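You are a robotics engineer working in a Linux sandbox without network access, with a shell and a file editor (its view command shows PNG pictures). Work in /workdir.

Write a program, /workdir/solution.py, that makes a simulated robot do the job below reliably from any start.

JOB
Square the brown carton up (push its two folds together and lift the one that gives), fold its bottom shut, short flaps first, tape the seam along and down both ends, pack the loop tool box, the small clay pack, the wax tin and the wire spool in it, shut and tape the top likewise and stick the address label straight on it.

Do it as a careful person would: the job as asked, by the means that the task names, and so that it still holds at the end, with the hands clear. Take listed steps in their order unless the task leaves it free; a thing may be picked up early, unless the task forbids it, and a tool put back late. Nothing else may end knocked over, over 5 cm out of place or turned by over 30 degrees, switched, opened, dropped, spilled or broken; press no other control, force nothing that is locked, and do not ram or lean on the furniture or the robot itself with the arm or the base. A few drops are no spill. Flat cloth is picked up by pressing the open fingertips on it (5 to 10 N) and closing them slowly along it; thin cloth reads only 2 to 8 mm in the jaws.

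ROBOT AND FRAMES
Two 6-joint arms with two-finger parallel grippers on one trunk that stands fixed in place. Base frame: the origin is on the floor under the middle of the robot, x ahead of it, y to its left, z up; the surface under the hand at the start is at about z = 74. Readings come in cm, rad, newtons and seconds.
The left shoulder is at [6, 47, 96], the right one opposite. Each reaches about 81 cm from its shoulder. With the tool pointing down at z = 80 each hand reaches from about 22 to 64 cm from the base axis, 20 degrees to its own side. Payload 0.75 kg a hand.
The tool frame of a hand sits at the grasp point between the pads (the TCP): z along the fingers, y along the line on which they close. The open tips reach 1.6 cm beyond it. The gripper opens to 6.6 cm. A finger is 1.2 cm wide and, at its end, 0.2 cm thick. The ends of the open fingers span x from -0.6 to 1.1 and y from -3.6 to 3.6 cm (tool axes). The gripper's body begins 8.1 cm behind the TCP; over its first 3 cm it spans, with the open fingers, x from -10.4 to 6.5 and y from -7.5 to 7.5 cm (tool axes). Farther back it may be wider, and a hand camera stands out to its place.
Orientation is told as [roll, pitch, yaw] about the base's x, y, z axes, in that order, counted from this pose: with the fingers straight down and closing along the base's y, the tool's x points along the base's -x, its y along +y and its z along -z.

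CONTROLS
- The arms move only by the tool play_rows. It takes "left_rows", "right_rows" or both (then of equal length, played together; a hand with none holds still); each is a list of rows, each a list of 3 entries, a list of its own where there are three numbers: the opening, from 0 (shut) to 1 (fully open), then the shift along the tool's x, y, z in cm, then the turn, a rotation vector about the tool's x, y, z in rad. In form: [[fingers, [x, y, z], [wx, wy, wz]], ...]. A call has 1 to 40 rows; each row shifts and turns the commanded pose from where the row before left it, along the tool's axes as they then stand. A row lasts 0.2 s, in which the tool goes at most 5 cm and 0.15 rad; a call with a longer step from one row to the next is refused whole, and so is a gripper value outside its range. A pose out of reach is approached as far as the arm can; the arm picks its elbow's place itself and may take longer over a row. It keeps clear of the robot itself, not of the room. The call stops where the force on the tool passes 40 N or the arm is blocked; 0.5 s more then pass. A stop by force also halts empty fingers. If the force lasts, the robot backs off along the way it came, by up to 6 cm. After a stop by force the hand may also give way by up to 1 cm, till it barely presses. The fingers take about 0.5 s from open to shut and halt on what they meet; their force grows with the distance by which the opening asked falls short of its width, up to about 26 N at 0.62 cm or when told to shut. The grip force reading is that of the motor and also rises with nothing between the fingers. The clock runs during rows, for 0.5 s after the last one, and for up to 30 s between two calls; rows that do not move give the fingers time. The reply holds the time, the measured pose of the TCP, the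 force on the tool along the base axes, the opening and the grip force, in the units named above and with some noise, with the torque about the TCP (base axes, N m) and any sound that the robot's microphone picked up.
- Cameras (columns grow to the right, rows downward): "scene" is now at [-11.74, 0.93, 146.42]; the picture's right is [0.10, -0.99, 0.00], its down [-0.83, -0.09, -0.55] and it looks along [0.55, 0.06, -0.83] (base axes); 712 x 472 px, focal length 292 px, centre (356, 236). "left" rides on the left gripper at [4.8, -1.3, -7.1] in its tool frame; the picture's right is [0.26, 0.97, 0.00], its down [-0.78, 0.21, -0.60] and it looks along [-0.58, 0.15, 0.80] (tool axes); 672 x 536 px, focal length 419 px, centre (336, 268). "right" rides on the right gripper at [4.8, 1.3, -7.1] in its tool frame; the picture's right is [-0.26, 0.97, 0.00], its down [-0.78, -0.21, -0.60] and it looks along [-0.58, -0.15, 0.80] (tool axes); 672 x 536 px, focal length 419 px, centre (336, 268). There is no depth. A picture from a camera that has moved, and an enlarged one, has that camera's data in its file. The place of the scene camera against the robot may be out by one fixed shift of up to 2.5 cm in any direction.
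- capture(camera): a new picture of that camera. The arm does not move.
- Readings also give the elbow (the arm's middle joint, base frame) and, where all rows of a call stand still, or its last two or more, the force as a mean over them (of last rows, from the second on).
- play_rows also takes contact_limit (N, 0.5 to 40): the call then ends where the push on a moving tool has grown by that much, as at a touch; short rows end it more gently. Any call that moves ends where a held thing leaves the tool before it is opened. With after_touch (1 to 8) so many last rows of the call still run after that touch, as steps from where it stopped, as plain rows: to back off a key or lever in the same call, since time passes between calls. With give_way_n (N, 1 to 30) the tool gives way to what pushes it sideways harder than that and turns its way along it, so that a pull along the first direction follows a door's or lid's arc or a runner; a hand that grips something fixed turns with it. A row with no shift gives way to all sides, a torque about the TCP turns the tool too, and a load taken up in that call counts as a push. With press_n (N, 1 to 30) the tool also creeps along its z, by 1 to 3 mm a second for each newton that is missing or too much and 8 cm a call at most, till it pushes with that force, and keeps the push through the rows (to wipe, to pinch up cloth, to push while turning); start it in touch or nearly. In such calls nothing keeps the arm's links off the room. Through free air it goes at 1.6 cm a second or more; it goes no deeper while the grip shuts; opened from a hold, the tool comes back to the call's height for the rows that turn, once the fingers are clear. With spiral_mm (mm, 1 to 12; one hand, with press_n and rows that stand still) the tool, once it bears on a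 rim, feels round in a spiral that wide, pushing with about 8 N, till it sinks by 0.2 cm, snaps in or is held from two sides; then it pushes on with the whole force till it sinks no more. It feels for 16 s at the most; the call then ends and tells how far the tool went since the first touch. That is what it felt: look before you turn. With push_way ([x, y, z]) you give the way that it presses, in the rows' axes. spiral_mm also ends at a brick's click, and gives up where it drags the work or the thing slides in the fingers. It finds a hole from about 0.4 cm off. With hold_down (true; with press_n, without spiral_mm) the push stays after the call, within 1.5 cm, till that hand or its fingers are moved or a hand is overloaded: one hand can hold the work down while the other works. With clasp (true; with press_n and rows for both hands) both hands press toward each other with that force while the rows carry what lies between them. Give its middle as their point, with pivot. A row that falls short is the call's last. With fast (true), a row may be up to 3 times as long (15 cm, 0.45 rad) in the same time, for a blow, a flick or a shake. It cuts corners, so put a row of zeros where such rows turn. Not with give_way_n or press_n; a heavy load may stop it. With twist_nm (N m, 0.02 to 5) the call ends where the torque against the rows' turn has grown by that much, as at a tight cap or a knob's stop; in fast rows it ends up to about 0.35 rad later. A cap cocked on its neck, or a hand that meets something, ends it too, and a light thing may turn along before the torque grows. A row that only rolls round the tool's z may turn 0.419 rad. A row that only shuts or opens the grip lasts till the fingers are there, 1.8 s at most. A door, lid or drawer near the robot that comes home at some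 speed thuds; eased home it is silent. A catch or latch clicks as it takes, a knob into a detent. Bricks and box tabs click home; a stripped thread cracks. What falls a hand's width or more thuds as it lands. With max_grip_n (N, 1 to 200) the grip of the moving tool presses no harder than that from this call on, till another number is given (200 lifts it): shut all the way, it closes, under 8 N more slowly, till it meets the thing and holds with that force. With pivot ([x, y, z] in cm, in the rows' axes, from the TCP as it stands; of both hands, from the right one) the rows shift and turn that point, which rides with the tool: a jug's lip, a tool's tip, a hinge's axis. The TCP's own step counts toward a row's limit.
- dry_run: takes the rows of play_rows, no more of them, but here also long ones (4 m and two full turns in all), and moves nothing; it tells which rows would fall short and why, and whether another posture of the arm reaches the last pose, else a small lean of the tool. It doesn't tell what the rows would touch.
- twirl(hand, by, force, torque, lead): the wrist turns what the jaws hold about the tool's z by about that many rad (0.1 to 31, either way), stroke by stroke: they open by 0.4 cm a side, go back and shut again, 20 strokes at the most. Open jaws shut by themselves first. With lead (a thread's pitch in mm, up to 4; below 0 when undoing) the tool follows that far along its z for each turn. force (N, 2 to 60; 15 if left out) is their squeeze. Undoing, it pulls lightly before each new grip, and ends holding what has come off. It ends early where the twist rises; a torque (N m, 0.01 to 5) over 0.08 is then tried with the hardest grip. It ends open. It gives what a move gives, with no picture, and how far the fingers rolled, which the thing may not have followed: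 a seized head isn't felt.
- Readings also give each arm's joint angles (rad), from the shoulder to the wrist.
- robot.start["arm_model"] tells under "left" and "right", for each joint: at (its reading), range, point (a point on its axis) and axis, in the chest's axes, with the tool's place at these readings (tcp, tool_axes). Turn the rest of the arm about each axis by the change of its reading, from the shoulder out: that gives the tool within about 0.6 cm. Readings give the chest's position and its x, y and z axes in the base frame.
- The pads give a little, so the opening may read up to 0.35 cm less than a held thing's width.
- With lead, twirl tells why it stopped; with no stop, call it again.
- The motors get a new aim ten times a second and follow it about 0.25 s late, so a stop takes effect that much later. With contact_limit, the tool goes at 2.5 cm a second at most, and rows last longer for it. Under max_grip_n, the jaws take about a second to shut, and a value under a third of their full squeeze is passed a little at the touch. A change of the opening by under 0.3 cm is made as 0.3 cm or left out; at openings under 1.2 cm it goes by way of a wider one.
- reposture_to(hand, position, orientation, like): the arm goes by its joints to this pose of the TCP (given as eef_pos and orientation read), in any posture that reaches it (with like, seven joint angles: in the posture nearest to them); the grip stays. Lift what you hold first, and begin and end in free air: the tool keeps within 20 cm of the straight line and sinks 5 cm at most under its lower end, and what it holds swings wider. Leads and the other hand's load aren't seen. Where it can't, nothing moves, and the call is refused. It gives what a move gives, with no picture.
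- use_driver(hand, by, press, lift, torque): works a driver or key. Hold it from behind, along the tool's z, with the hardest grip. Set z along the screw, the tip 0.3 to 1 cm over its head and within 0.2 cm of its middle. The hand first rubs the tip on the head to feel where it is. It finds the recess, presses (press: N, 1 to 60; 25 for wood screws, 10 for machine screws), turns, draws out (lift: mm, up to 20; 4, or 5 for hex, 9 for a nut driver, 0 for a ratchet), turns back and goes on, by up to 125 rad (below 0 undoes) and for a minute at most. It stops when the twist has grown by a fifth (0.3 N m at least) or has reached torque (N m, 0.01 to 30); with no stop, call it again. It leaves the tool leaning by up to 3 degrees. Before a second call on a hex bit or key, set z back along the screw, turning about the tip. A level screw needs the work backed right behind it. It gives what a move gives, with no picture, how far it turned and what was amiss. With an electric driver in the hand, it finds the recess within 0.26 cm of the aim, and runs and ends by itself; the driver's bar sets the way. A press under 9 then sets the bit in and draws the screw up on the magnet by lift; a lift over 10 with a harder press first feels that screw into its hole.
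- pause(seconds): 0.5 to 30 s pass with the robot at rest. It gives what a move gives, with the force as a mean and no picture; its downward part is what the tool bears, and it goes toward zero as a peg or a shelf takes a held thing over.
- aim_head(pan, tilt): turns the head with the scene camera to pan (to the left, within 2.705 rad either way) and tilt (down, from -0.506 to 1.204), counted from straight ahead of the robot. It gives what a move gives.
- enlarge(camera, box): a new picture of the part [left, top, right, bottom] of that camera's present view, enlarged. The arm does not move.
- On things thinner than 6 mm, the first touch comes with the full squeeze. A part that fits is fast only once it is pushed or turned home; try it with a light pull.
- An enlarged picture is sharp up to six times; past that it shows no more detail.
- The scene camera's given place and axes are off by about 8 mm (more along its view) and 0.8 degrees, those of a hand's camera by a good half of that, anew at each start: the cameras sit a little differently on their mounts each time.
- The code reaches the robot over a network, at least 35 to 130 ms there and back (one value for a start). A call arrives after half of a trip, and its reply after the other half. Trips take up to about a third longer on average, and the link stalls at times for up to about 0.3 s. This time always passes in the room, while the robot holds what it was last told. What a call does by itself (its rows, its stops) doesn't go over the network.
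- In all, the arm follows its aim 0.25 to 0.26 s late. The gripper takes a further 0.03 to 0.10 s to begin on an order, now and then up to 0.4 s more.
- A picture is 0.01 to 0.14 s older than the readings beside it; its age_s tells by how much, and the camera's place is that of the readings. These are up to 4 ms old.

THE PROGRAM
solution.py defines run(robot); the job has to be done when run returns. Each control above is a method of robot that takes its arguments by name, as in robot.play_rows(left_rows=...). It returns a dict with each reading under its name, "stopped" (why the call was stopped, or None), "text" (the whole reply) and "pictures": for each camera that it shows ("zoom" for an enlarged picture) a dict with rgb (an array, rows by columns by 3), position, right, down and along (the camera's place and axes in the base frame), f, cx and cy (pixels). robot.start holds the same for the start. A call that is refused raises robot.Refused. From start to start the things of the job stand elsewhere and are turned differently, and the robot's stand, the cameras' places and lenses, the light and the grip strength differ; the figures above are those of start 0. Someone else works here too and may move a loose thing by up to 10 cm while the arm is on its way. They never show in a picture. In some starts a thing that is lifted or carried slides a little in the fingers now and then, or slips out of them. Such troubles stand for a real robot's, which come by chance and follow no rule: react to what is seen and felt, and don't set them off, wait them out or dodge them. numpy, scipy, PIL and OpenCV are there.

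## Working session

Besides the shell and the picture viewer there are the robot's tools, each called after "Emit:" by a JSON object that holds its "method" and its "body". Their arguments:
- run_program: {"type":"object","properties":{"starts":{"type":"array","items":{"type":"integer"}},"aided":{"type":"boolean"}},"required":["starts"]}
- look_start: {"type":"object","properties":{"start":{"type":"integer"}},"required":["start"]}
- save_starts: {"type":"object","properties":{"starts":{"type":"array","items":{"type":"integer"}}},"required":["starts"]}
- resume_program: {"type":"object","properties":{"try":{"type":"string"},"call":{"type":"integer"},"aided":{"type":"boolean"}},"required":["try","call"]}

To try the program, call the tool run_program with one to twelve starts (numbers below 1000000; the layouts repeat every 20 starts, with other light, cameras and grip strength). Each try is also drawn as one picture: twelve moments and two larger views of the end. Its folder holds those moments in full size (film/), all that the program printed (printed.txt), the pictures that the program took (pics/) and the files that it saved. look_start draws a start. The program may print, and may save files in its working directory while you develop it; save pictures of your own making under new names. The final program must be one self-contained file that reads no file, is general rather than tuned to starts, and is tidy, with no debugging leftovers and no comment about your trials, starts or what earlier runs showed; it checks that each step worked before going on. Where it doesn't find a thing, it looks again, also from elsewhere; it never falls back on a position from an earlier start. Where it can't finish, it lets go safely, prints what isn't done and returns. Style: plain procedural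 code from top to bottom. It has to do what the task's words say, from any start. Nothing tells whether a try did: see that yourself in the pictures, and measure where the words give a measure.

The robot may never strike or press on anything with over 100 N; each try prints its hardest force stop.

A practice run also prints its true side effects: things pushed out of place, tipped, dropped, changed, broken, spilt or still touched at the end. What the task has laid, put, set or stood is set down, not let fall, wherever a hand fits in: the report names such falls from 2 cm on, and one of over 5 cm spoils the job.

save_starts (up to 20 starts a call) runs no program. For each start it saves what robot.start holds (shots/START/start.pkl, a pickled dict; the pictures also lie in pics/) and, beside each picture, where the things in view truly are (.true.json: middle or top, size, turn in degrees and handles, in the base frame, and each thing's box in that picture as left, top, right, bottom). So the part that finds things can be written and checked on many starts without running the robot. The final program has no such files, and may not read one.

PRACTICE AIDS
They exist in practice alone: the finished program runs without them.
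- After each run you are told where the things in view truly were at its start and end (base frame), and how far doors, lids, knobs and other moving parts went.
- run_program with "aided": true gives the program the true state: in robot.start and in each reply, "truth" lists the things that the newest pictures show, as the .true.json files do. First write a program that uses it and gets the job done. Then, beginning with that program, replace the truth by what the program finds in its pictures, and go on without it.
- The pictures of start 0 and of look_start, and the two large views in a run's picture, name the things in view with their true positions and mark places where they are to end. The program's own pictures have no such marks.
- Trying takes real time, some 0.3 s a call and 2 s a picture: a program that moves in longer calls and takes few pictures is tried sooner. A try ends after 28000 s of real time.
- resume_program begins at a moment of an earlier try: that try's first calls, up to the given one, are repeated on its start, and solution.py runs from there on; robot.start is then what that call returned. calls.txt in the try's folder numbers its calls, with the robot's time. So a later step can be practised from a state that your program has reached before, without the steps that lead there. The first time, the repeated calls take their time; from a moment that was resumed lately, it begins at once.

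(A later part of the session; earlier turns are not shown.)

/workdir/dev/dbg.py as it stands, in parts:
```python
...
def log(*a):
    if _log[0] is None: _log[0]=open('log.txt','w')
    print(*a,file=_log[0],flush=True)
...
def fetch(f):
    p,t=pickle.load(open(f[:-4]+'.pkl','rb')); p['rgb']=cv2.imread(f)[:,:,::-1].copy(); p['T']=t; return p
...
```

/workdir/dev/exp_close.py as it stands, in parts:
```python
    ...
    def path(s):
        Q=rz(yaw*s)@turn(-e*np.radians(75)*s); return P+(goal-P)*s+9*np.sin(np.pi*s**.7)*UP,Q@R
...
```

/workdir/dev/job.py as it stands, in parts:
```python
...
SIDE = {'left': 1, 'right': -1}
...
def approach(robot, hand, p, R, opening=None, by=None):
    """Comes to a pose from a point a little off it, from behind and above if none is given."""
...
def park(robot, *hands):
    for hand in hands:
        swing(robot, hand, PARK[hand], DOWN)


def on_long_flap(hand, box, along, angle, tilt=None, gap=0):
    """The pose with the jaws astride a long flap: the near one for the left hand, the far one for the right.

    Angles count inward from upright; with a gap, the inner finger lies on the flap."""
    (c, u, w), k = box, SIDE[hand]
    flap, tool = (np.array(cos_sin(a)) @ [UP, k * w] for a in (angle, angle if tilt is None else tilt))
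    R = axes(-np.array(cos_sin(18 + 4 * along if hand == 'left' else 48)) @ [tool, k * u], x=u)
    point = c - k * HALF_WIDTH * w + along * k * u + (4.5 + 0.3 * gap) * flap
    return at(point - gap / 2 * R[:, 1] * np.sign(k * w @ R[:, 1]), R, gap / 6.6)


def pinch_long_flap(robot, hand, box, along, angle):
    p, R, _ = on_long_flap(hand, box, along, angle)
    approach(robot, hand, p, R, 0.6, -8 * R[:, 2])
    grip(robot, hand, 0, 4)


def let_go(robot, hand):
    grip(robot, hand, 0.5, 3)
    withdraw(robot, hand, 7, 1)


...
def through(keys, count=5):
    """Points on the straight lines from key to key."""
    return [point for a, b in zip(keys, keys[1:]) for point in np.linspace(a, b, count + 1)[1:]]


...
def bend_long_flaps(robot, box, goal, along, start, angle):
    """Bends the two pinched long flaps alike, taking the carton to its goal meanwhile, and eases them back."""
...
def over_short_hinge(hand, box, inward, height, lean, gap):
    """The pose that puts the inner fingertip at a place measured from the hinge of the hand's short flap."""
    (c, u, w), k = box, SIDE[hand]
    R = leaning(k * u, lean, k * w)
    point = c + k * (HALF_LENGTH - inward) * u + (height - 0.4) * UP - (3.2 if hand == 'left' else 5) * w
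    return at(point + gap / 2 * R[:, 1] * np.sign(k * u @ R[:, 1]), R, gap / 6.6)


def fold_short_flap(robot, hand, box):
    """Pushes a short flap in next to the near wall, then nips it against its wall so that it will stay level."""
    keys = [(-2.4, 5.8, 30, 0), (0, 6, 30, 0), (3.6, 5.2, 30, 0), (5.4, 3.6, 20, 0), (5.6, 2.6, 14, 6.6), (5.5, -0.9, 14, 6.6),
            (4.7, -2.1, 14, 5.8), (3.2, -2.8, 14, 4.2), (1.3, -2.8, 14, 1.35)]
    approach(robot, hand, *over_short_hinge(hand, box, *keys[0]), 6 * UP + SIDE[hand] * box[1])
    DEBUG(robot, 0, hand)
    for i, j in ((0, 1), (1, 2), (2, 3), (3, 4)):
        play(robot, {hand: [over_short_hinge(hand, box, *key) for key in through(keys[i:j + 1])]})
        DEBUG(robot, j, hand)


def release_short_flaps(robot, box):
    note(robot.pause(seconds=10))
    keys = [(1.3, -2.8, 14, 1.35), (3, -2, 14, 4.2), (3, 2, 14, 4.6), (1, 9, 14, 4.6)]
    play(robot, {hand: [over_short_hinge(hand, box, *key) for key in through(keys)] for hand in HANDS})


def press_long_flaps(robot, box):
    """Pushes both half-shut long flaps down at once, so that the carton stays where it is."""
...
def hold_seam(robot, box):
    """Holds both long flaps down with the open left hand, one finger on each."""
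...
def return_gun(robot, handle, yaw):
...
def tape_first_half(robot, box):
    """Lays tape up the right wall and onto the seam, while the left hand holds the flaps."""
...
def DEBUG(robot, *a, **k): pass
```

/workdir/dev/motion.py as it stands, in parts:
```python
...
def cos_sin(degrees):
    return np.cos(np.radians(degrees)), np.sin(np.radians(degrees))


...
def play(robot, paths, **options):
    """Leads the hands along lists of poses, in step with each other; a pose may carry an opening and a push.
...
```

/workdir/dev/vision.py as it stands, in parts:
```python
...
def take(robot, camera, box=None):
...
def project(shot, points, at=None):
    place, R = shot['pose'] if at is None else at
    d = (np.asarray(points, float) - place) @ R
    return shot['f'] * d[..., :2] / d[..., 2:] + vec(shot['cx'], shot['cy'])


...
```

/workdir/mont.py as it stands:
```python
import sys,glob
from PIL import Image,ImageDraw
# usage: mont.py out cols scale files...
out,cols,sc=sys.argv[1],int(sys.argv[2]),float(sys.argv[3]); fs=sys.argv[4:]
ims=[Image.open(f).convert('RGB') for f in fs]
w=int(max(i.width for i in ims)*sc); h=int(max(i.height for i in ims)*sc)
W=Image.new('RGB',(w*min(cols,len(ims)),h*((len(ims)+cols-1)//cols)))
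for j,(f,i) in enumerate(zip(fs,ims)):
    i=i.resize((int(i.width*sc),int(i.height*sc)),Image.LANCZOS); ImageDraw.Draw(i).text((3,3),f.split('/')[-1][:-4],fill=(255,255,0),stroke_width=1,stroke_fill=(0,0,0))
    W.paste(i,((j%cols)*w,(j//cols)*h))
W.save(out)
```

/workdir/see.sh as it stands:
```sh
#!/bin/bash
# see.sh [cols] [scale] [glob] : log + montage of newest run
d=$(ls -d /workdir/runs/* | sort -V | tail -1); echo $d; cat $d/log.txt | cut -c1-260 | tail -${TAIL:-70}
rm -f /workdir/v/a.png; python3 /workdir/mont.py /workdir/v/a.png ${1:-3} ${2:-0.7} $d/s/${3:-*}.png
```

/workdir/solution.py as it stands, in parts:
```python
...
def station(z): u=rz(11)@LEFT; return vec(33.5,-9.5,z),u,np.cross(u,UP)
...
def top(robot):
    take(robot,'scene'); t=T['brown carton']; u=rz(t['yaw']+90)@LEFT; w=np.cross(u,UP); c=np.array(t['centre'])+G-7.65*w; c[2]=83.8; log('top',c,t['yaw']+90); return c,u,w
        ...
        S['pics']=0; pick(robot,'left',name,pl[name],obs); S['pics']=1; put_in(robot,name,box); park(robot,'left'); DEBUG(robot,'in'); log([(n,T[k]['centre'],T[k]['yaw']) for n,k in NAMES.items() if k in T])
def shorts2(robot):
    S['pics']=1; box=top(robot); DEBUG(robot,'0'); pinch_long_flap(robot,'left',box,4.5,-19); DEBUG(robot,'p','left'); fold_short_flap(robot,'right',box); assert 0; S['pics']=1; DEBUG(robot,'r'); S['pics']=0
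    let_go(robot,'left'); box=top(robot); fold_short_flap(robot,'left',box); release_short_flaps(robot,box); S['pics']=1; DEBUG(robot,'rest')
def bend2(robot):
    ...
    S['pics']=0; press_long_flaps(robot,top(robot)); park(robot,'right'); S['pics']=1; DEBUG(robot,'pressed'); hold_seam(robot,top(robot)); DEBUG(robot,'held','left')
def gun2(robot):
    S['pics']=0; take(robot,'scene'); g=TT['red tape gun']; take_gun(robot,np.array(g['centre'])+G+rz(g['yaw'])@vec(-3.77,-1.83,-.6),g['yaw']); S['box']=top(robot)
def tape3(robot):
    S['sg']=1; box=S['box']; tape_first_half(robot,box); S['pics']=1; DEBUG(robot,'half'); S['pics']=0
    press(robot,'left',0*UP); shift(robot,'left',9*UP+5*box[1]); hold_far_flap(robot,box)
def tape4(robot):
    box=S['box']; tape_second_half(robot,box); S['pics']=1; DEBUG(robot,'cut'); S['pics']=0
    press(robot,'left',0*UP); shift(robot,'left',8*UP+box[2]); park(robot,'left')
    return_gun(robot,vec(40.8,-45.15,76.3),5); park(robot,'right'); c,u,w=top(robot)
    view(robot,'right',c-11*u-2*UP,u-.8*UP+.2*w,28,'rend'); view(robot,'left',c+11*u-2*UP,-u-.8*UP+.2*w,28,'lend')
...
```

```bash
cd /workdir; python3 - <<'E'
s=open('dev/job.py').read()
s=s.replace("np.array(cos_sin(18 + 4 * along if hand == 'left' else 48))","np.array(cos_sin(30 if hand == 'left' else 48))")
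a=s.index("    keys = [(-2.4, 5.8, 30, 0)"); b=s.index("def release_short_flaps")
s=s[:a]+'''    keys = [(-2.4, 5.8, 25, 6.6), (0, 5.9, 25, 6.6), (3.5, 5, 25, 6.6), (5.4, 2.9, 18, 6.6), (5.5, -0.9, 14, 6.6),
            (4.7, -2.1, 14, 5.8), (3.2, -2.8, 14, 4.2), (1.3, -2.8, 14, 1.35)]
    approach(robot, hand, *over_short_hinge(hand, box, *keys[0]), 6 * UP + SIDE[hand] * box[1])
    for i, j in ((0, 2), (2, 4), (4, 6), (6, 7)):
        play(robot, {hand: [over_short_hinge(hand, box, *key) for key in through(keys[i:j + 1])]})
        DEBUG(robot, j, hand)


'''+s[b:]
open('dev/job.py','w').write(s)
s=open('solution.py').read()
a=s.index("def shorts2"); b=s.index("def gun2")
s=s[:a]+'''def now(robot,*names): take(robot,'scene'); return [TT[f'brown carton {k} flap']['now'] for k in names]
def shorts2(robot):
    S['pics']=0; box=top(robot); pinch_long_flap(robot,'left',box,4.5,-19); fold_short_flap(robot,'right',box); S['pics']=1; DEBUG(robot,'r'); S['pics']=0
    let_go(robot,'left'); box=top(robot); fold_short_flap(robot,'left',box); release_short_flaps(robot,box); S['pics']=1; DEBUG(robot,'rest')
def bend2(robot):
    assert min(now(robot,'left top','right top'))>80
    box=top(robot); S['pics']=0
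    for h in HANDS: pinch_long_flap(robot,h,box,6.5,-20)
    bend_long_flaps(robot,box,station(83.8),6.5,-20,50)
    for h in HANDS: let_go(robot,h)
    S['pics']=1; DEBUG(robot,'rest')
def longs2(robot):
    assert min(now(robot,'front top','back top'))>10
    S['pics']=0; press_long_flaps(robot,top(robot)); park(robot,'right'); S['pics']=1; DEBUG(robot,'pressed'); hold_seam(robot,top(robot)); DEBUG(robot,'held','left')
'''+s[b:]
s=s.replace("def gun2(robot):\n","def gun2(robot):\n    assert min(now(robot,'front top','back top'))>85\n")
open('solution.py','w').write(s)
E
```

```text
(no output)
```

Emit:
{"method": "resume_program", "body": {"try": "079_start6", "call": 495, "aided": true}}

```text
start 6: the program ran to its end; ended at 1085 s after 160 calls; force stops 1, the hardest at 44 N; side effects: none; picture: runs/082_start6/film.png
truly, at the start (base frame, cm): brown carton middle [43.0, -10.7, 74.2], turned -80.0 degrees; loop tool box middle [42.2, 18.3, 75.2], turned 100.0 degrees; brown carton inside top [38.9, -11.4, 81.8], turned -80.0 degrees; small clay pack middle [31.9, 14.1, 75.6], turned -54.0 degrees; wax tin middle [39.5, 36.2, 75.3], turned -137.0 degrees; wire spool middle [30.4, 30.6, 75.7], turned 36.0 degrees; address label middle [55.0, 20.1, 81.5], turned -83.0 degrees; brown carton left bottom flap middle [34.3, -8.7, 74.8], turned to 0.0 degrees (shut 90.0, open 0.0); lid middle [41.0, 47.5, 84.6], turned -90.0 degrees; brown carton front bottom flap middle [34.5, -12.2, 74.2], turned to 0.0 degrees (shut 90.0, open 0.0); brown carton left wall middle [42.4, -7.2, 74.8], turned to 2.0 degrees (shut 90.0, open 0.0); brown carton left top flap middle [50.5, -5.8, 74.8], turned to 0.0 degrees (shut 90.0, open 0.0);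 brown carton front top flap middle [51.5, -9.2, 74.2], turned to 0.0 degrees (shut 90.0, open 0.0); shellac tub middle [41.0, 47.5, 79.4], turned -90.0 degrees; brown carton back bottom flap middle [37.1, -27.0, 75.1], turned to 0.0 degrees (shut 90.0, open 0.0); brown carton back wall middle [45.6, -25.5, 75.1], turned to 178.0 degrees (shut 90.0, open 0.0)
truly, at the end (base frame, cm): brown carton middle [40.1, -9.1, 79.0], turned -81.0 degrees; wax tin middle [39.9, 36.2, 75.3], turned -137.0 degrees; wire spool middle [29.2, 21.9, 75.7], turned 37.0 degrees; address label middle [55.0, 20.1, 81.5], turned -83.0 degrees; lid middle [41.0, 47.5, 84.6], turned -90.0 degrees; lid middle [41.0, -67.0, 84.6], turned -90.0 degrees; shellac tub middle [41.0, 47.5, 79.4], turned -90.0 degrees; clay slip tub middle [41.0, -67.0, 79.4], turned -90.0 degrees
truly, parts that move: brown carton left bottom flap turns from 90 (shut) to 0 (open) degrees: 0 at the start, 0 to 90 on the way, 90 at the end; brown carton front bottom flap turns from 90 (shut) to 0 (open) degrees: 0 at the start, 0 to 90.3 on the way, 90.1 at the end; brown carton left wall turns from 90 (shut) to 0 (open) degrees: 2 at the start, 2 to 87.7 on the way, 87.7 at the end; brown carton left top flap turns from 90 (shut) to 0 (open) degrees: 0 at the start, 0 to 164.5 on the way, 99.2 at the end; brown carton front top flap turns from 90 (shut) to 0 (open) degrees: 0 at the start, -20.9 to 90.6 on the way, 90.6 at the end; brown carton back bottom flap turns from 90 (shut) to 0 (open) degrees: 0 at the start, 0 to 0 on the way, 0 at the end; brown carton back wall turns from 90 (shut) to 0 (open) degrees: 178 at the start, 92.3 to 178 on the way, 92.3 at the end; brown carton back top flap turns from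 90 (shut) to 0 (open) degrees: -19 at the start, -19 to 90.5 on the way, 90.4 at the end
```

```bash
cd /workdir; TAIL=70 ./see.sh 4 0.55 | sed 's/  */ /g' | cut -c1-150
```

```text
/workdir/runs/082_start6
top [34.08 -6.14 83.8 ] 17.0
2 r tip [ 32.5 -18.3 86.9] e [ 0.1 -0.6 -0.1] er [-0. 0. -0.] F [-4. -7. 2.] w 6.54 q [ 0.6 0.2 2. 0.5 0.9 -0. ]
4 r tip [ 31.9 -16.1 82.1] e [ 0. -0.1 0.4] er [0. 0. 0.] F [-5. -6. 12.] w 6.6 q [0.8 0.3 2. 0.3 0.8 0.2]
 [506] STOP stopped in row 10 (right hand): the force on the tool passed its limit at 44 N (the readings are from after the stop); the commanded pose 
6 r tip [ 32.4 -17. 81.7] e [0. 0. 0.] er [0. 0. 0.] F [-4. -4. 10.] w 4.49 q [0.7 0.3 2. 0.3 0.7 0.3]
7 r tip [ 32.9 -17.8 81.7] e [ 0.5 -0.2 1.2] er [ 0. -1. -1.] F [ 1. -8. 12.] w 2.07 q [0.7 0.3 2. 0.3 0.7 0.2]
r fb=90 lb=90 rb=90 bt=-17 lt=0 rt=134 bw=92 lw=88 rw=88 ([40.4, -3.5, 79.0], -71.0)
 [509] STOP stopped in row 1 (right hand): the held thing left the tool; the commanded pose is now the measured one
top [33.11 -5.01 83.8 ] 24.0
2 l tip [25.8 3.5 86.9] e [-0. 0.1 -0.1] er [ 0. -0. 0.] F [-3. 10. 0.] w 6.49 q [ 1.2 0.3 1.9 -0. 0.5 -1.6]
4 l tip [26.7 1.4 82.3] e [ 0.1 -0.4 0.6] er [-1. -1. 0.] F [-0. 5. 4.] w 6.6 q [ 1.2 0.5 1.7 -0. 0.7 -1.6]
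6 l tip [26.1 2.2 80.6] e [-0.1 -0.6 0.5] er [-1. -1. -0.] F [ 4. -9. -0.] w 4.05 q [ 1.2 0.5 1.7 -0. 0.7 -1.6]
 [519] STOP stopped in row 5 (left hand): the held thing left the tool; the commanded pose is now the measured one
7 l tip [25.8 3.2 80.3] e [-0.1 -0.1 -0.1] er [ 0. -0. 0.] F [ 2. -6. -2.] w 1.26 q [ 1.2 0.5 1.8 -0. 0.7 -1.6]
rest fb=90 rb=90 bt=-14 ft=-21 lt=99 rt=95 bw=92 lw=88 rw=88 ([39.1, -1.4, 79.0], -65.0)
== done shorts2 call 523 t 864.9
top [33.17 -4.33 83.8 ] 25.0
bent l tip [27.6 -4.3 87.1] e [-0.6 -0.4 0.4] er [-2. -1. -1.] F [-9. 7. 3.] w 0.29 q [ 0.8 0.8 1.3 1.1 1.2 -0.8]
bent r tip [ 39.1 -15.7 86.7] e [ 0.2 -0.6 0. ] er [-0. 1. -2.] F [6. 2. 4.] w 0.26 q [ 0.5 0.3 2.4 2.3 0.8 -0.6]
rest fb=90 rb=90 bt=23 ft=23 lt=99 rt=95 bw=92 lw=88 rw=88 ([40.0, -9.0, 79.0], -81.0)
== done bend2 call 542 t 899.9
top [33.44 -9.9 83.8 ] 9.0
45 l tip [38.5 -8.9 88.3] e [0.7 0.3 0.3] er [-1. -0. 1.] F [ 8. -6. 0.] w 0.0 q [0.9 0.7 1.2 0.8 0.7 0.4]
45 r tip [ 29. -10.2 88.6] e [-0.2 0.4 0.6] er [1. 0. 0.] F [-8. -4. 4.] w 0.0 q [ 0.7 0.1 2.2 1.3 0.6 -0.3]
70 l tip [37.4 -9.3 87.1] e [1.1 0.2 1.1] er [-1. -1. 1.] F [5. 1. 7.] w 0.0 q [0.9 0.7 1.3 0.8 0.6 0.4]
70 r tip [30.5 -9.9 86.8] e [-0.1 0.4 0.9] er [ 1. -0. 0.] F [-6. -3. 7.] w 0.0 q [ 0.7 0.2 2.2 1.4 0.6 -0.4]
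104 l tip [36.3 -9.6 84.1] e [ 0.5 -0.1 1.2] er [-1. -0. 1.] F [2. 0. 9.] w 0.0 q [0.9 0.8 1.3 0.9 0.5 0.2]
104 r tip [31.6 -9.7 84.1] e [0.4 0.5 1.3] er [ 2. -1. -1.] F [-6. -4. 10.] w 0.0 q [ 0.7 0.3 2.2 1.5 0.6 -0.6]
pressed fb=90 bt=52 ft=53 lt=99 rt=95 bw=92 lw=88 rw=88 ([40.0, -9.0, 79.0], -81.0)
top [33.44 -9.9 83.8 ] 9.0
held l tip [32.5 -4.1 84.3] e [-0. -0.1 -0.1] er [-0. -0. 0.] F [ 1. -4. 17.] w 4.18 q [1. 0.5 1.7 1.2 0.3 1.6]
held bt=90 ft=91 lt=99 rt=95 bw=92 lw=88 rw=88 ([40.0, -9.0, 79.0], -81.0)
== done longs2 call 571 t 950.7
top [33.44 -9.9 83.8 ] 9.0
== done gun2 call 583 t 969.0
[ -1. -4.5 -32. -90. 0. ] at [-2.3 -0. -4.5] true [-1.9 0.4 -4.3] pry -1 0 C [-3.9 1.6 -0.3] T -0.06 Fz -12.1 d [ 0. 0.1 -0. ]
[ -0.3 -4.5 -32. -90. 0. ] at [-1.8 0.4 -4.2] true [-1.5 0.7 -4.3] pry 0 0 C [-4. 1.7 -0.3] T -0.24 Fz -7.6 d [-0.3 0.2 -0.2]
 [590] TEXT ['heard: rip, rip']
wall at [ 2.4 -0.5 6.9] true [3.1 0.1 6.2] pry 1 0 C [-4.7 1.7 -0.2] T -0.18 Fz -11.8 d [-0.2 -0. -0.2]
[ 1.5 1.5 -20. 0. 0. ] at [ 1.6 -0.2 3.3] true [2. 0.5 2.6] pry 0 0 C [-4.5 1.7 -0.1] T -0.02 Fz -3.3 d [-0.1 -0.1 -0.4]
 [594] TEXT ['heard: rip']
[ 1.5 0. -15. 0. 14. ] at [1.1 0.3 1.8] true [1.9 0.8 1.3] pry -2 0 C [-4.6 1.5 -0.2] T 0.68 Fz 7.1 d [-0.4 0.2 -0.4]
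[ 2.8 0. -5. 0. 14. ] at [2.5 0. 1.9] true [3.5 0.6 1.4] pry -2 0 C [-4.7 1.4 -0.1] T 0.44 Fz 7.4 d [-0.4 0.3 -0.5]
 [598] TEXT ['heard: rip']
[ 4. 0. 5. 0. 14.] at [ 4.1 -0. 2. ] true [5. 0.6 1.4] pry -2 0 C [-4.6 1.4 -0.1] T 0.14 Fz 9.0 d [-0.4 0.3 -0.5]
[ 6.5 0. 7.5 0. 14. ] at [6.4 0.2 2.1] true [6.8 0.8 1.3] pry -1 0 C [-4.6 1.5 -0.1] T -0.08 Fz 9.9 d [-0.5 0.3 -0.6]
[ 9. 0. 10. 0. 14.] at [9. 0.1 2.1] true [9.2 0.8 1.3] pry -1 0 C [-4.6 1.6 -0.1] T -0.2 Fz 11.1 d [-0.6 0.3 -0.6]
half bt=90 ft=91 lt=99 bw=92 lw=88 
== done tape3 call 613 t 1010.3
[11.2 0. 11. 0. 14. ] at [11.1 -0.1 2. ] true [11.3 0.7 1.3] pry 0 0 C [-4.5 1.6 0. ] T -0.13 Fz 9.4 d [-0.6 0.4 -0.6]
[13.4 0. 12. 0. 14. ] at [13.3 -0. 2. ] true [13.2 0.7 1.3] pry 0 0 C [-4.5 1.7 0. ] T -0.28 Fz 9.5 d [-0.6 0.4 -0.6]
 [618] TEXT ['heard: snap']
[15.6 0. 13. 0. 14. ] at [15.6 -0. 2. ] true [15.6 0.7 1.3] pry 0 0 C [-4.5 1.6 0.1] T -0.26 Fz 10.7 d [-0.6 0.4 -0.6]
[17.8 0. 14. 0. 14. ] at [17.7 -0.1 2.1] true [17.7 0.7 1.3] pry 0 0 C [-4.5 1.7 0.1] T -0.33 Fz 8.8 d [-0.5 0.5 -0.6]
[20. 0. 15. 0. 14.] at [20.1 0.1 2.1] true [20.1 0.8 1.4] pry 0 0 C [-4.5 1.6 0. ] T -0.4 Fz 9.1 d [-0.6 0.4 -0.6]
 [624] TEXT ['heard: rip']
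[22.4 0. 22. 0. 14. ] at [22.5 -0.2 1.9] true [22.1 0.5 1.2] pry 1 0 C [-4.5 1.7 0. ] T -0.53 Fz 8.0 d [-0.4 0.3 -0.5]
[22.7 0. 31. 22.5 9.5] at [22.9 -0.1 1.8] true [22.5 0.6 1.2] pry 1 0 C [-4.4 1.7 -0. ] T -0.23 Fz 3.2 d [-0.4 0.6 -0.6]
[23. 0. 40. 45. 5.] at [24.1 0.1 0.6] true [24.1 0.8 -0.2] pry -1 0 C [-4.4 1.6 -0. ] T 0.25 Fz -3.6 d [-0.4 0.4 -0.5]
[22.7 -0.5 46. 90. 2. ] at [24. 0. 0.2] true [24.1 0.8 -0.6] pry -1 0 C [-4.4 1.5 0. ] T 0.41 Fz -3.2 d [-0.4 -0.1 -1. ]
 [632] TEXT ['heard: rip, snap, rip']
wall at [19.8 0. -0.8] true [24. 0.8 -6.1] pry -13 8 C [-4.9 0.6 -0. ] T 1.04 Fz -1.5 d [-0.4 -0.1 -1. ]
 [634] TEXT ['heard: snap']
cut at [18.3 0.1 -0.9] true [24.5 0.7 -6. ] pry -14 11 C [-5. 0.4 -0.2] T 0.89 Fz -3.1 d [-0.4 -0.1 -1. ]
cut bt=90 ft=91 lt=99 rt=95 bw=92 lw=88 rw=88 ([40.1, -9.1, 79.0], -81.0)
top [ 33.54 -10. 83.8 ] 9.0
== done tape4 call 655 t 1085.3
```

View /workdir/v/a.png

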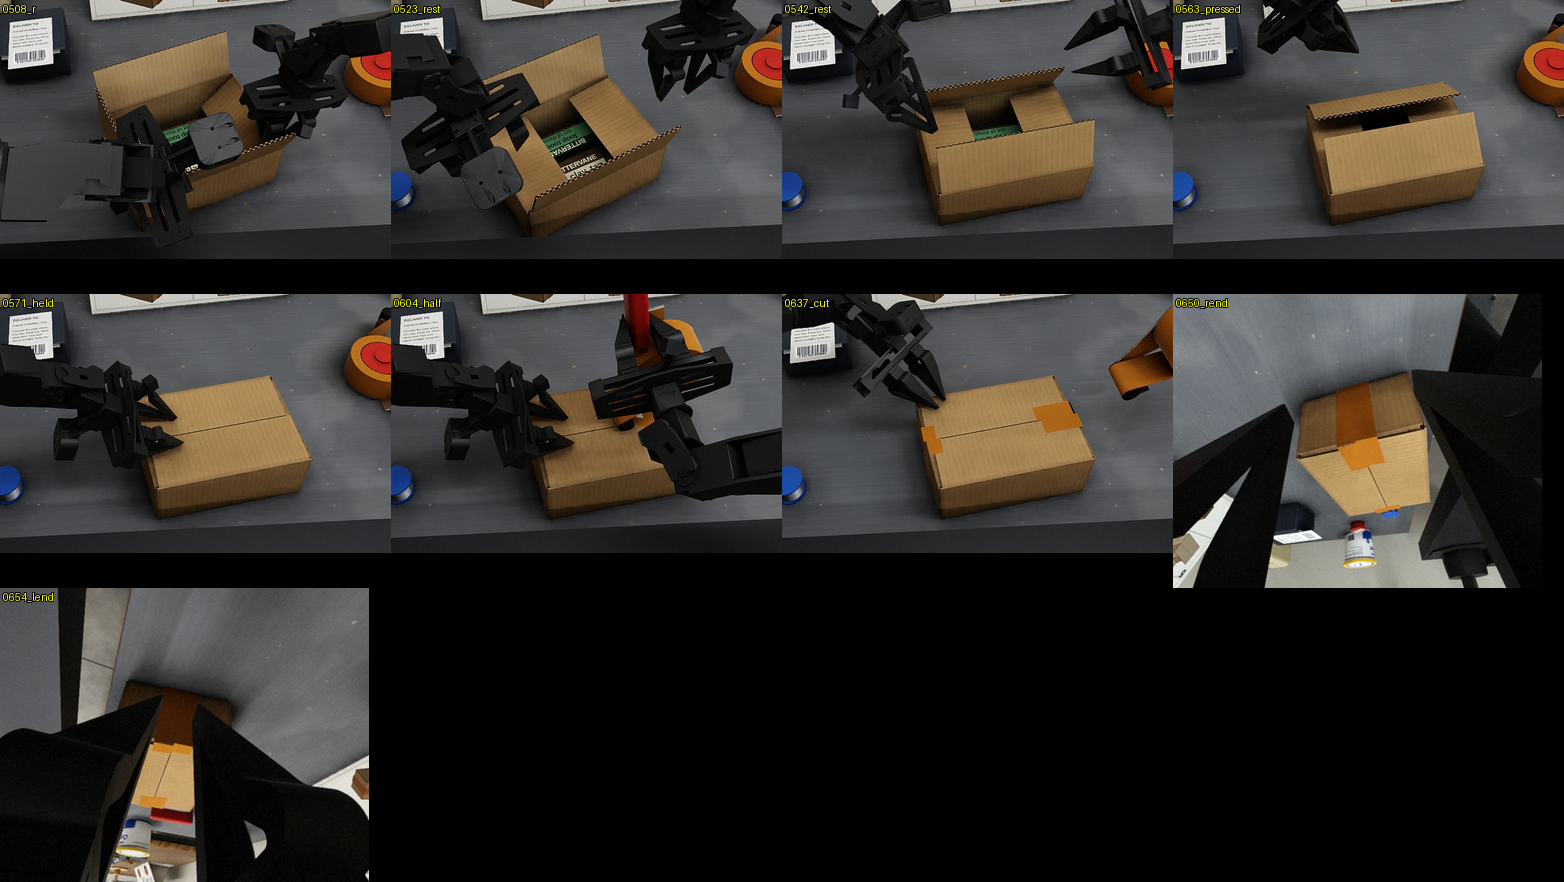

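```bash
cd /workdir; for r in 071 074; do grep -E "^\[|TEXT|^wall|^cut" runs/${r}_start6/log.txt | sed 's/  */ /g' | cut -c1-130 | head -28; echo; done
```

```text
[ -1. -4.5 -32. -90. 0. ] at [-2. 0.1 -4.4] true [-1.5 0.5 -4.3] pry -1 0 C [-4. 1.5 -0.2] T -0.07 Fz -11.4 d [-0. -0.2 -0.1]
[ -0.3 -4.5 -32. -90. 0. ] at [-1.9 0.4 -4.4] true [-1.5 0.9 -4.5] pry 0 0 C [-4.1 1.6 -0.2] T -0.41 Fz -0.8 d [-0.4 0.2 -0.1]
 [267] TEXT ['heard: rip, rip']
wall at [ 2.3 -0.4 6.8] true [3.2 0.3 6.3] pry 0 0 C [-4.8 1.6 -0. ] T -0.17 Fz -9.4 d [-0.3 -0.1 -0.1]
wall bb=90 fb=91 lb=100 rb=97 ft=1 lt=0 bw=92 lw=88 ([32.7, -10.1, 90.6], -81.0)
[ 1.5 1.5 -20. 0. 0. ] at [ 1.7 -0.5 3.1] true [2.3 0.2 2.3] pry 0 0 C [-4.8 1.7 -0. ] T -0.01 Fz -3.9 d [ 0. -0.1 -0.2]
 [271] TEXT ['heard: rip']
[ 1.5 0. -15. 0. 14. ] at [1.2 0.2 1.5] true [3.1 0.7 1.4] pry -4 1 C [-4.8 1.3 -0.2] T 0.72 Fz 5.3 d [-0.1 0. -0.2]
 [273] TEXT ['heard: rip']
[ 2.8 0. -5. 0. 14. ] at [ 2.9 -0.1 1.7] true [4.9 0.5 1.4] pry -5 1 C [-4.8 1.2 -0.1] T 0.53 Fz 5.6 d [-0. -0.1 -0.3]
[ 4. 0. 5. 0. 14.] at [4. 0.2 2. ] true [5.9 0.7 1.3] pry -5 1 C [-4.9 1.2 -0.2] T 0.25 Fz 7.8 d [-0.2 -0.1 -0.5]
 [277] TEXT ['heard: rip']
[ 6.5 0. 7.5 0. 14. ] at [6.5 0.2 2.1] true [7. 0.7 1.3] pry -1 0 C [-4.7 1.5 -0.1] T -0.02 Fz 9.1 d [-0.3 -0.1 -0.6]
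 [279] TEXT ['heard: rip']
[ 9. 0. 10. 0. 14.] at [8.6 0.2 2.1] true [9.1 0.8 1.3] pry -1 0 C [-4.7 1.5 -0.2] T -0.18 Fz 10.2 d [-0.5 0.1 -0.6]
 [290] TEXT ['heard: rip']
[11.2 0. 11. 0. 14. ] at [11.1 0. 2.1] true [11.4 0.6 1.3] pry -1 0 C [-4.6 1.6 -0.1] T -0.24 Fz 10.0 d [-0.5 0.2 -0.6]
 [292] TEXT ['heard: rip']
[13.4 0. 12. 0. 14. ] at [13.6 -0.2 2.1] true [13.8 0.4 1.3] pry -1 0 C [-4.6 1.6 -0.1] T -0.34 Fz 10.1 d [-0.3 0.1 -0.6]
 [294] TEXT ['heard: rip']
[15.6 0. 13. 0. 14. ] at [15.3 -0. 2.1] true [15.5 0.6 1.3] pry -1 0 C [-4.6 1.6 -0.1] T -0.31 Fz 7.8 d [-0.4 0.3 -0.6]
 [296] TEXT ['heard: rip']
[17.8 0. 14. 0. 14. ] at [17.8 -0.1 2.1] true [17.9 0.4 1.3] pry 0 0 C [-4.6 1.6 -0.2] T -0.35 Fz 7.7 d [-0.3 0.3 -0.6]
 [298] TEXT ['heard: rip']
[20. 0. 15. 0. 14.] at [20.1 0.1 2.2] true [20. 0.8 1.3] pry 0 0 C [-4.7 1.7 -0.1] T -0.47 Fz 9.5 d [-0.4 0.2 -0.6]
 [300] TEXT ['heard: rip']
[22.4 0. 25. 0. 14. ] at [22.4 -0.3 1.8] true [21.6 0.4 1.2] pry 2 0 C [-4.4 1.8 -0. ] T -0.66 Fz 6.8 d [-0.2 0.3 -0.4]
[22.7 0. 35. 22.5 9.5] at [23.1 0.2 1.5] true [22. 0.8 1.2] pry 3 0 C [-4.4 1.8 -0.1] T -0.26 Fz 1.0 d [-0.3 0.4 -0.4]

 [290] TEXT ['heard: rip']
[11.2 0. 11. 0. 14. ] at [11.2 -0.2 1.9] true [11.5 -0.1 1.3] pry -1 0 C [-4.3 1.6 -0.7] T -0.2 Fz 8.8 d [-0.4 0.1 -0.4]
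 [292] TEXT ['heard: rip']
[13.4 0. 12. 0. 14. ] at [13.5 -0.1 1.9] true [13.6 -0.1 1.3] pry 0 0 C [-4.4 1.6 -0.7] T -0.26 Fz 9.1 d [-0.3 0.1 -0.4]
 [294] TEXT ['heard: rip']
[15.6 0. 13. 0. 14. ] at [15.4 -0.1 1.9] true [15.7 -0.1 1.3] pry -1 0 C [-4.3 1.6 -0.7] T -0.27 Fz 6.9 d [-0.2 0.2 -0.4]
 [296] TEXT ['heard: rip']
[17.8 0. 14. 0. 14. ] at [17.9 -0.1 1.9] true [18. 0. 1.3] pry 0 0 C [-4.3 1.6 -0.6] T -0.26 Fz 5.9 d [-0.2 0.2 -0.4]
 [298] TEXT ['heard: rip']
[20. 0. 15. 0. 14.] at [19.9 0.1 1.9] true [20.2 0.2 1.3] pry -1 0 C [-4.4 1.5 -0.6] T -0.34 Fz 7.0 d [-0.3 0.3 -0.5]
 [300] TEXT ['heard: rip']
[22.4 0. 22. 0. 14. ] at [22.3 -0. 1.8] true [22.3 -0. 1.2] pry 0 0 C [-4.3 1.5 -0.7] T -0.49 Fz 5.7 d [-0.2 0.3 -0.4]
[22.7 0. 31. 22.5 9.5] at [23.6 -0.2 0.4] true [23.9 -0. -0.4] pry -1 0 C [-4.4 1.5 -0.5] T 0.28 Fz -4.9 d [-0.1 0.1 0.4]
[23. 0. 40. 45. 5.] at [23.6 0.2 1.5] true [23.8 0.4 0.7] pry -1 0 C [-4.3 1.5 -0.6] T 0.25 Fz -5.6 d [-0.2 0.1 -0.3]
[22.7 -0.5 46. 90. 2. ] at [23.8 0.3 0.5] true [23.9 0.5 -0.3] pry -1 0 C [-4.3 1.5 -0.5] T 0.32 Fz -5.1 d [-0.4 0. -1. ]
 [308] TEXT ['heard: rip']
wall at [23.2 0.2 -4.6] true [23.8 0.3 -6. ] pry -12 8 C [-4.7 0.5 -0.6] T 1.03 Fz -1.9 d [-0.4 -0.1 -1. ]
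 [310] TEXT ['heard: snap']
```

```bash
cd /workdir; python3 - <<'E'
s=open('solution.py').read()
s=s.replace("S['sg']=1; box=S['box']; tape_first_half(robot,box); S['pics']=1; DEBUG(robot,'half'); S['pics']=0\n",
"S['sg']=1; c,u,w=S['box']; log([(k[13:],np.round([(np.array(t['pivot'])+G-c)@u,(np.array(t['pivot'])+G-c)@w,t['pivot'][2]],2)) for k,t in TT.items() if 'top flap' in k]); box=S['box']=c-.6*w,u,w; tape_first_half(robot,box); S['pics']=1; DEBUG(robot,'half'); S['pics']=0\n")
s=s.replace("    return_gun(robot,vec(40.8,-45.15,76.3),5); park(robot,'right'); c,u,w=top(robot)","    assert 0\n    return_gun(robot,vec(40.8,-45.15,76.3),5); park(robot,'right'); c,u,w=top(robot)")
open('solution.py','w').write(s)
E
echo "082_start6 gun2" > resume.txt
```

```text
(no output)
```

Emit:
{"method": "resume_program", "body": {"try": "082_start6", "call": 583, "aided": true}}

```text
start 6: the program ran to its end; ended at 1047 s after 57 calls; force stops 1, the hardest at 44 N; side effects: kit gun is still touched; picture: runs/083_start6/film.png
truly, at the start (base frame, cm): brown carton middle [43.0, -10.7, 74.2], turned -80.0 degrees; loop tool box middle [42.2, 18.3, 75.2], turned 100.0 degrees; brown carton inside top [38.9, -11.4, 81.8], turned -80.0 degrees; small clay pack middle [31.9, 14.1, 75.6], turned -54.0 degrees; wax tin middle [39.5, 36.2, 75.3], turned -137.0 degrees; wire spool middle [30.4, 30.6, 75.7], turned 36.0 degrees; address label middle [55.0, 20.1, 81.5], turned -83.0 degrees; brown carton left bottom flap middle [34.3, -8.7, 74.8], turned to 0.0 degrees (shut 90.0, open 0.0); lid middle [41.0, 47.5, 84.6], turned -90.0 degrees; brown carton front bottom flap middle [34.5, -12.2, 74.2], turned to 0.0 degrees (shut 90.0, open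 0.0); brown carton left wall middle [42.4, -7.2, 74.8], turned to 2.0 degrees (shut 90.0, open 0.0); brown carton left top flap middle [50.5, -5.8, 74.8], turned to 0.0 degrees (shut 90.0, open 0.0); brown carton front top flap middle [51.5, -9.2, 74.2], turned to 0.0 degrees (shut 90.0, open 0.0); shellac tub middle [41.0, 47.5, 79.4], turned -90.0 degrees; brown carton back bottom flap middle [37.1, -27.0, 75.1], turned to 0.0 degrees (shut 90.0, open 0.0); brown carton back wall middle [45.6, -25.5, 75.1], turned to 178.0 degrees (shut 90.0, open 0.0)
truly, at the end (base frame, cm): brown carton middle [40.1, -9.2, 79.0], turned -81.0 degrees; wax tin middle [39.9, 36.2, 75.3], turned -137.0 degrees; wire spool middle [29.2, 21.9, 75.7], turned 37.0 degrees; address label middle [55.0, 20.1, 81.5], turned -83.0 degrees; red tape gun middle [36.2, -37.1, 101.1], turned 94.0 degrees; lid middle [41.0, 47.5, 84.6], turned -90.0 degrees; brown carton right top flap middle [33.6, -18.1, 83.1], turned to 95.0 degrees (shut 90.0, open 0.0); brown carton right wall middle [34.4, -21.8, 79.0], turned to 87.7 degrees (shut 90.0, open 0.0); brown carton back top flap middle [28.8, -11.7, 83.8], turned to 90.4 degrees (shut 90.0, open 0.0); brown carton front top flap middle [36.3, -9.9, 83.8], turned to 90.6 degrees (shut 90.0, open 0.0); shellac tub middle [41.0, 47.5, 79.4], turned -90.0 degrees; lid middle [41.0, -67.0, 84.6], turned -90.0 degrees; brown carton back wall middle [25.0, -12.3, 79.0], turned to 92.3 degrees (shut 90.0, open 0.0); brown carton left top flap middle [31.5, -3.4, 82.8], turned to 99.2 degrees (shut 90.0, open 0.0); clay slip tub middle [41.0, -67.0, 79.4], turned -90.0 degrees
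truly, parts that move: brown carton left bottom flap turns from 90 (shut) to 0 (open) degrees: 0 at the start, 0 to 90 on the way, 89.7 at the end; brown carton front bottom flap turns from 90 (shut) to 0 (open) degrees: 0 at the start, 0 to 90.3 on the way, 90 at the end; brown carton left wall turns from 90 (shut) to 0 (open) degrees: 2 at the start, 2 to 87.7 on the way, 87.7 at the end; brown carton left top flap turns from 90 (shut) to 0 (open) degrees: 0 at the start, 0 to 164.5 on the way, 99.2 at the end; brown carton front top flap turns from 90 (shut) to 0 (open) degrees: 0 at the start, -20.9 to 90.6 on the way, 90.6 at the end; brown carton back bottom flap turns from 90 (shut) to 0 (open) degrees: 0 at the start, 0 to 0 on the way, 0 at the end; brown carton back wall turns from 90 (shut) to 0 (open) degrees: 178 at the start, 92.3 to 178 on the way, 92.3 at the end; brown carton back top flap turns from 90 (shut) to 0 (open) degrees: -19 at the start, -19 to 90.5 on the way, 90.4 at the end
EXC Traceback (most recent call last):
  File "/workdir/dev/dbg.py", line 53, in drive
    s(robot)
    ~^^^^^^^
  File "solution.py", line 122, in tape4
    assert 0
           ^
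AssertionError
```

```bash
cd /workdir; TAIL=70 ./see.sh 2 0.9 | sed 's/  */ /g' | cut -c1-250 | grep -v "File\|\^\|Trace"
```

```text
/workdir/runs/083_start6
[('left top flap', array([10.94, -0.03, 83.4 ])), ('front top flap', array([ 0. , 7.65, 83.8 ])), ('back top flap', array([-0.5 , -7.72, 83.8 ])), ('right top flap', array([-11.44, -0.03, 83.4 ]))]
[ -1. -4.5 -32. -90. 0. ] at [-2.2 0. -4.3] true [-1.9 0.5 -4.2] pry 0 0 C [-3.9 1.6 -0.2] T -0.05 Fz -11.3 d [-0. -0. -0.1]
[ -0.3 -4.5 -32. -90. 0. ] at [-1.8 0.4 -4.2] true [-1.5 0.9 -4. ] pry -1 0 C [-3.9 1.7 -0.3] T -0.26 Fz 0.3 d [-0.4 0.1 -0.4]
 [590] TEXT ['heard: rip, rip']
wall at [ 2.2 -0.4 6.7] true [3. 0.1 6.1] pry 0 0 C [-4.7 1.7 -0.2] T -0.15 Fz -11.5 d [-0.3 -0.1 -0.4]
[ 1.5 1.5 -20. 0. 0. ] at [ 1.6 -0.3 3.2] true [2. 0.3 2.4] pry 0 0 C [-4.6 1.7 -0.1] T -0.03 Fz -4.1 d [-0.1 -0.1 -0.3]
 [594] TEXT ['heard: rip']
[ 1.5 0. -15. 0. 14. ] at [1.1 0.2 1.8] true [2.3 0.6 1.3] pry -2 0 C [-4.8 1.4 -0.3] T 0.74 Fz 7.9 d [-0.3 0.2 -0.4]
 [596] TEXT ['heard: rip']
[ 2.8 0. -5. 0. 14. ] at [ 2.7 -0.1 1.8] true [3.7 0.4 1.3] pry -2 0 C [-4.6 1.4 -0.3] T 0.49 Fz 7.5 d [-0.3 0.3 -0.4]
 [598] TEXT ['heard: rip']
[ 4. 0. 5. 0. 14.] at [4.1 0.1 2. ] true [5. 0.4 1.3] pry -2 0 C [-4.6 1.4 -0.4] T 0.18 Fz 9.0 d [-0.3 0.2 -0.5]
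 [600] TEXT ['heard: rip']
[ 6.5 0. 7.5 0. 14. ] at [6.3 0.2 2. ] true [6.9 0.4 1.3] pry -1 0 C [-4.5 1.5 -0.6] T -0.03 Fz 10.2 d [-0.5 0.3 -0.5]
 [602] TEXT ['heard: rip']
[ 9. 0. 10. 0. 14.] at [ 8.9 -0. 2. ] true [9.4 0.2 1.3] pry -1 0 C [-4.5 1.5 -0.5] T -0.21 Fz 10.1 d [-0.5 0.4 -0.5]
half bt=90 ft=91 lt=99 bw=92 lw=88 
== done tape3 call 613 t 1010.2
 [614] TEXT ['heard: rip']
[11.2 0. 11. 0. 14. ] at [11.3 -0.1 2. ] true [11.5 0.1 1.3] pry 0 0 C [-4.4 1.6 -0.5] T -0.12 Fz 8.4 d [-0.4 0.3 -0.5]
 [616] TEXT ['heard: rip']
[13.4 0. 12. 0. 14. ] at [13.3 0.1 2. ] true [13.5 0.2 1.3] pry -1 0 C [-4.5 1.6 -0.6] T -0.24 Fz 9.8 d [-0.4 0.4 -0.5]
 [618] TEXT ['heard: rip']
[15.6 0. 13. 0. 14. ] at [15.6 -0.2 2. ] true [15.7 0. 1.3] pry 0 0 C [-4.4 1.6 -0.5] T -0.31 Fz 9.2 d [-0.3 0.4 -0.5]
 [620] TEXT ['heard: rip']
[17.8 0. 14. 0. 14. ] at [17.9 0.1 2. ] true [18.1 0.3 1.3] pry 0 0 C [-4.5 1.6 -0.5] T -0.29 Fz 9.1 d [-0.3 0.3 -0.5]
 [622] TEXT ['heard: rip']
[20. 0. 15. 0. 14.] at [20. 0. 2.] true [20. 0.2 1.3] pry 0 0 C [-4.5 1.6 -0.5] T -0.36 Fz 8.0 d [-0.4 0.3 -0.5]
 [624] TEXT ['heard: rip']
[22.4 0. 22. 0. 14. ] at [22.5 -0.1 1.9] true [22.2 0.2 1.2] pry 1 0 C [-4.4 1.7 -0.4] T -0.56 Fz 7.6 d [-0.3 0.2 -0.4]
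[22.7 0. 31. 22.5 9.5] at [22.8 0.1 1.7] true [22.6 0.3 1.2] pry 1 0 C [-4.3 1.6 -0.5] T -0.29 Fz 3.6 d [-0.4 0.6 -0.6]
[23. 0. 40. 45. 5.] at [24.2 0. 0.8] true [24.2 0.3 -0.1] pry -1 0 C [-4.5 1.5 -0.4] T 0.27 Fz -2.6 d [-0.4 0.4 -0.5]
[22.7 -0.5 46. 90. 2. ] at [24. -0. 0.] true [24. 0.2 -0.7] pry -1 0 C [-4.4 1.6 -0.5] T 0.4 Fz -3.4 d [-0.3 -0.1 -0.9]
 [632] TEXT ['heard: rip, snap, rip']
wall at [20. 0.1 -0.9] true [23.9 0.4 -5.9] pry -11 8 C [-4.8 0.7 -0.4] T 1.02 Fz -1.7 d [-0.3 -0. -0.9]
 [634] TEXT ['heard: rip']
cut at [18.6 0. -1.2] true [24.5 0.4 -6. ] pry -14 9 C [-5. 0.5 -0.4] T 0.82 Fz -3.7 d [-0.3 -0. -0.9]
 [636] TEXT ['heard: snap']
cut bt=90 ft=91 lt=99 rt=95 bw=92 lw=88 rw=88 ([40.1, -9.2, 79.0], -81.0)
 s(robot)
 assert 0
AssertionError
```

View /workdir/v/a.png

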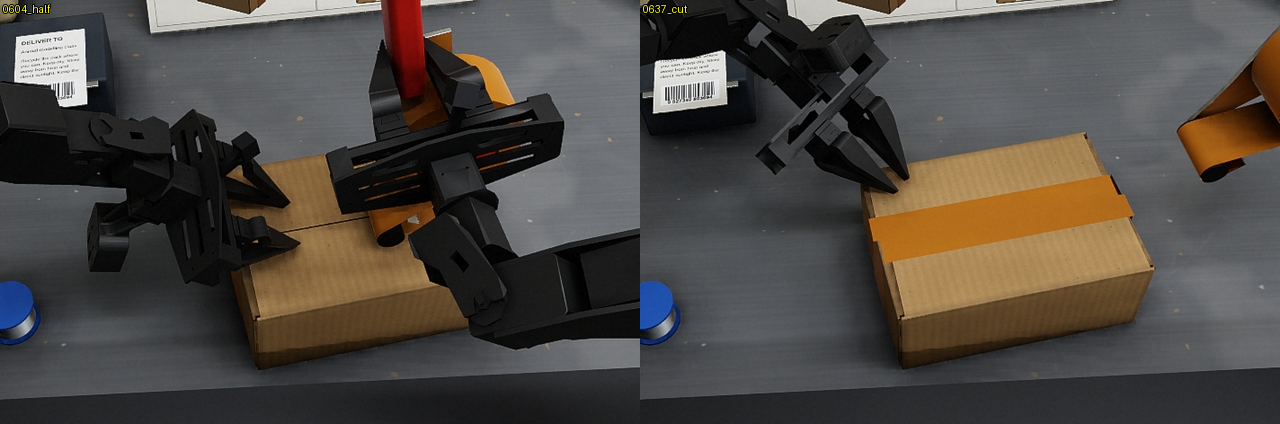

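```bash
cd /workdir; cat > /tmp/r2.py <<'E'
import sys; sys.path.insert(0,'/workdir/dev')
from dbg import *
import glob
def rect(p,O,a,b,na,nb,sc=22):
    i,j=np.meshgrid(np.arange(-nb,nb,1/sc),np.arange(-na,na,1/sc),indexing='ij')
    uv=project(p,O+j[...,None]*a+i[...,None]*b).astype(np.float32)-.5
    return cv2.remap(p['rgb'],uv[...,0],uv[...,1],cv2.INTER_CUBIC)
u=rz(9)@vec(0,1,0); w=np.cross(u,UP); c=vec(33.44,-9.9,84)-.25*u
ims=[rect(fetch(glob.glob(f'runs/{r}_start6/s/0637*.png')[0]),c,-u,-w,14,9) for r in ('082','083')]
for im in ims: im[198,::6]=(0,255,0)
p=fetch('runs/082_start6/s/0654_lend.png'); a=rect(p,c+11.35*u-3*UP,w,-UP,14,9)
p=fetch('runs/082_start6/s/0650_rend.png'); b=rect(p,c-11.35*u-3*UP,-w,-UP,14,9)
out=np.vstack([np.hstack(ims),(255*(np.hstack([a,b])/255)**.6).astype(np.uint8)])
cv2.imwrite('v/a.png',out[:,:,::-1])
E
python3 /tmp/r2.py
```

```text
(no output)
```

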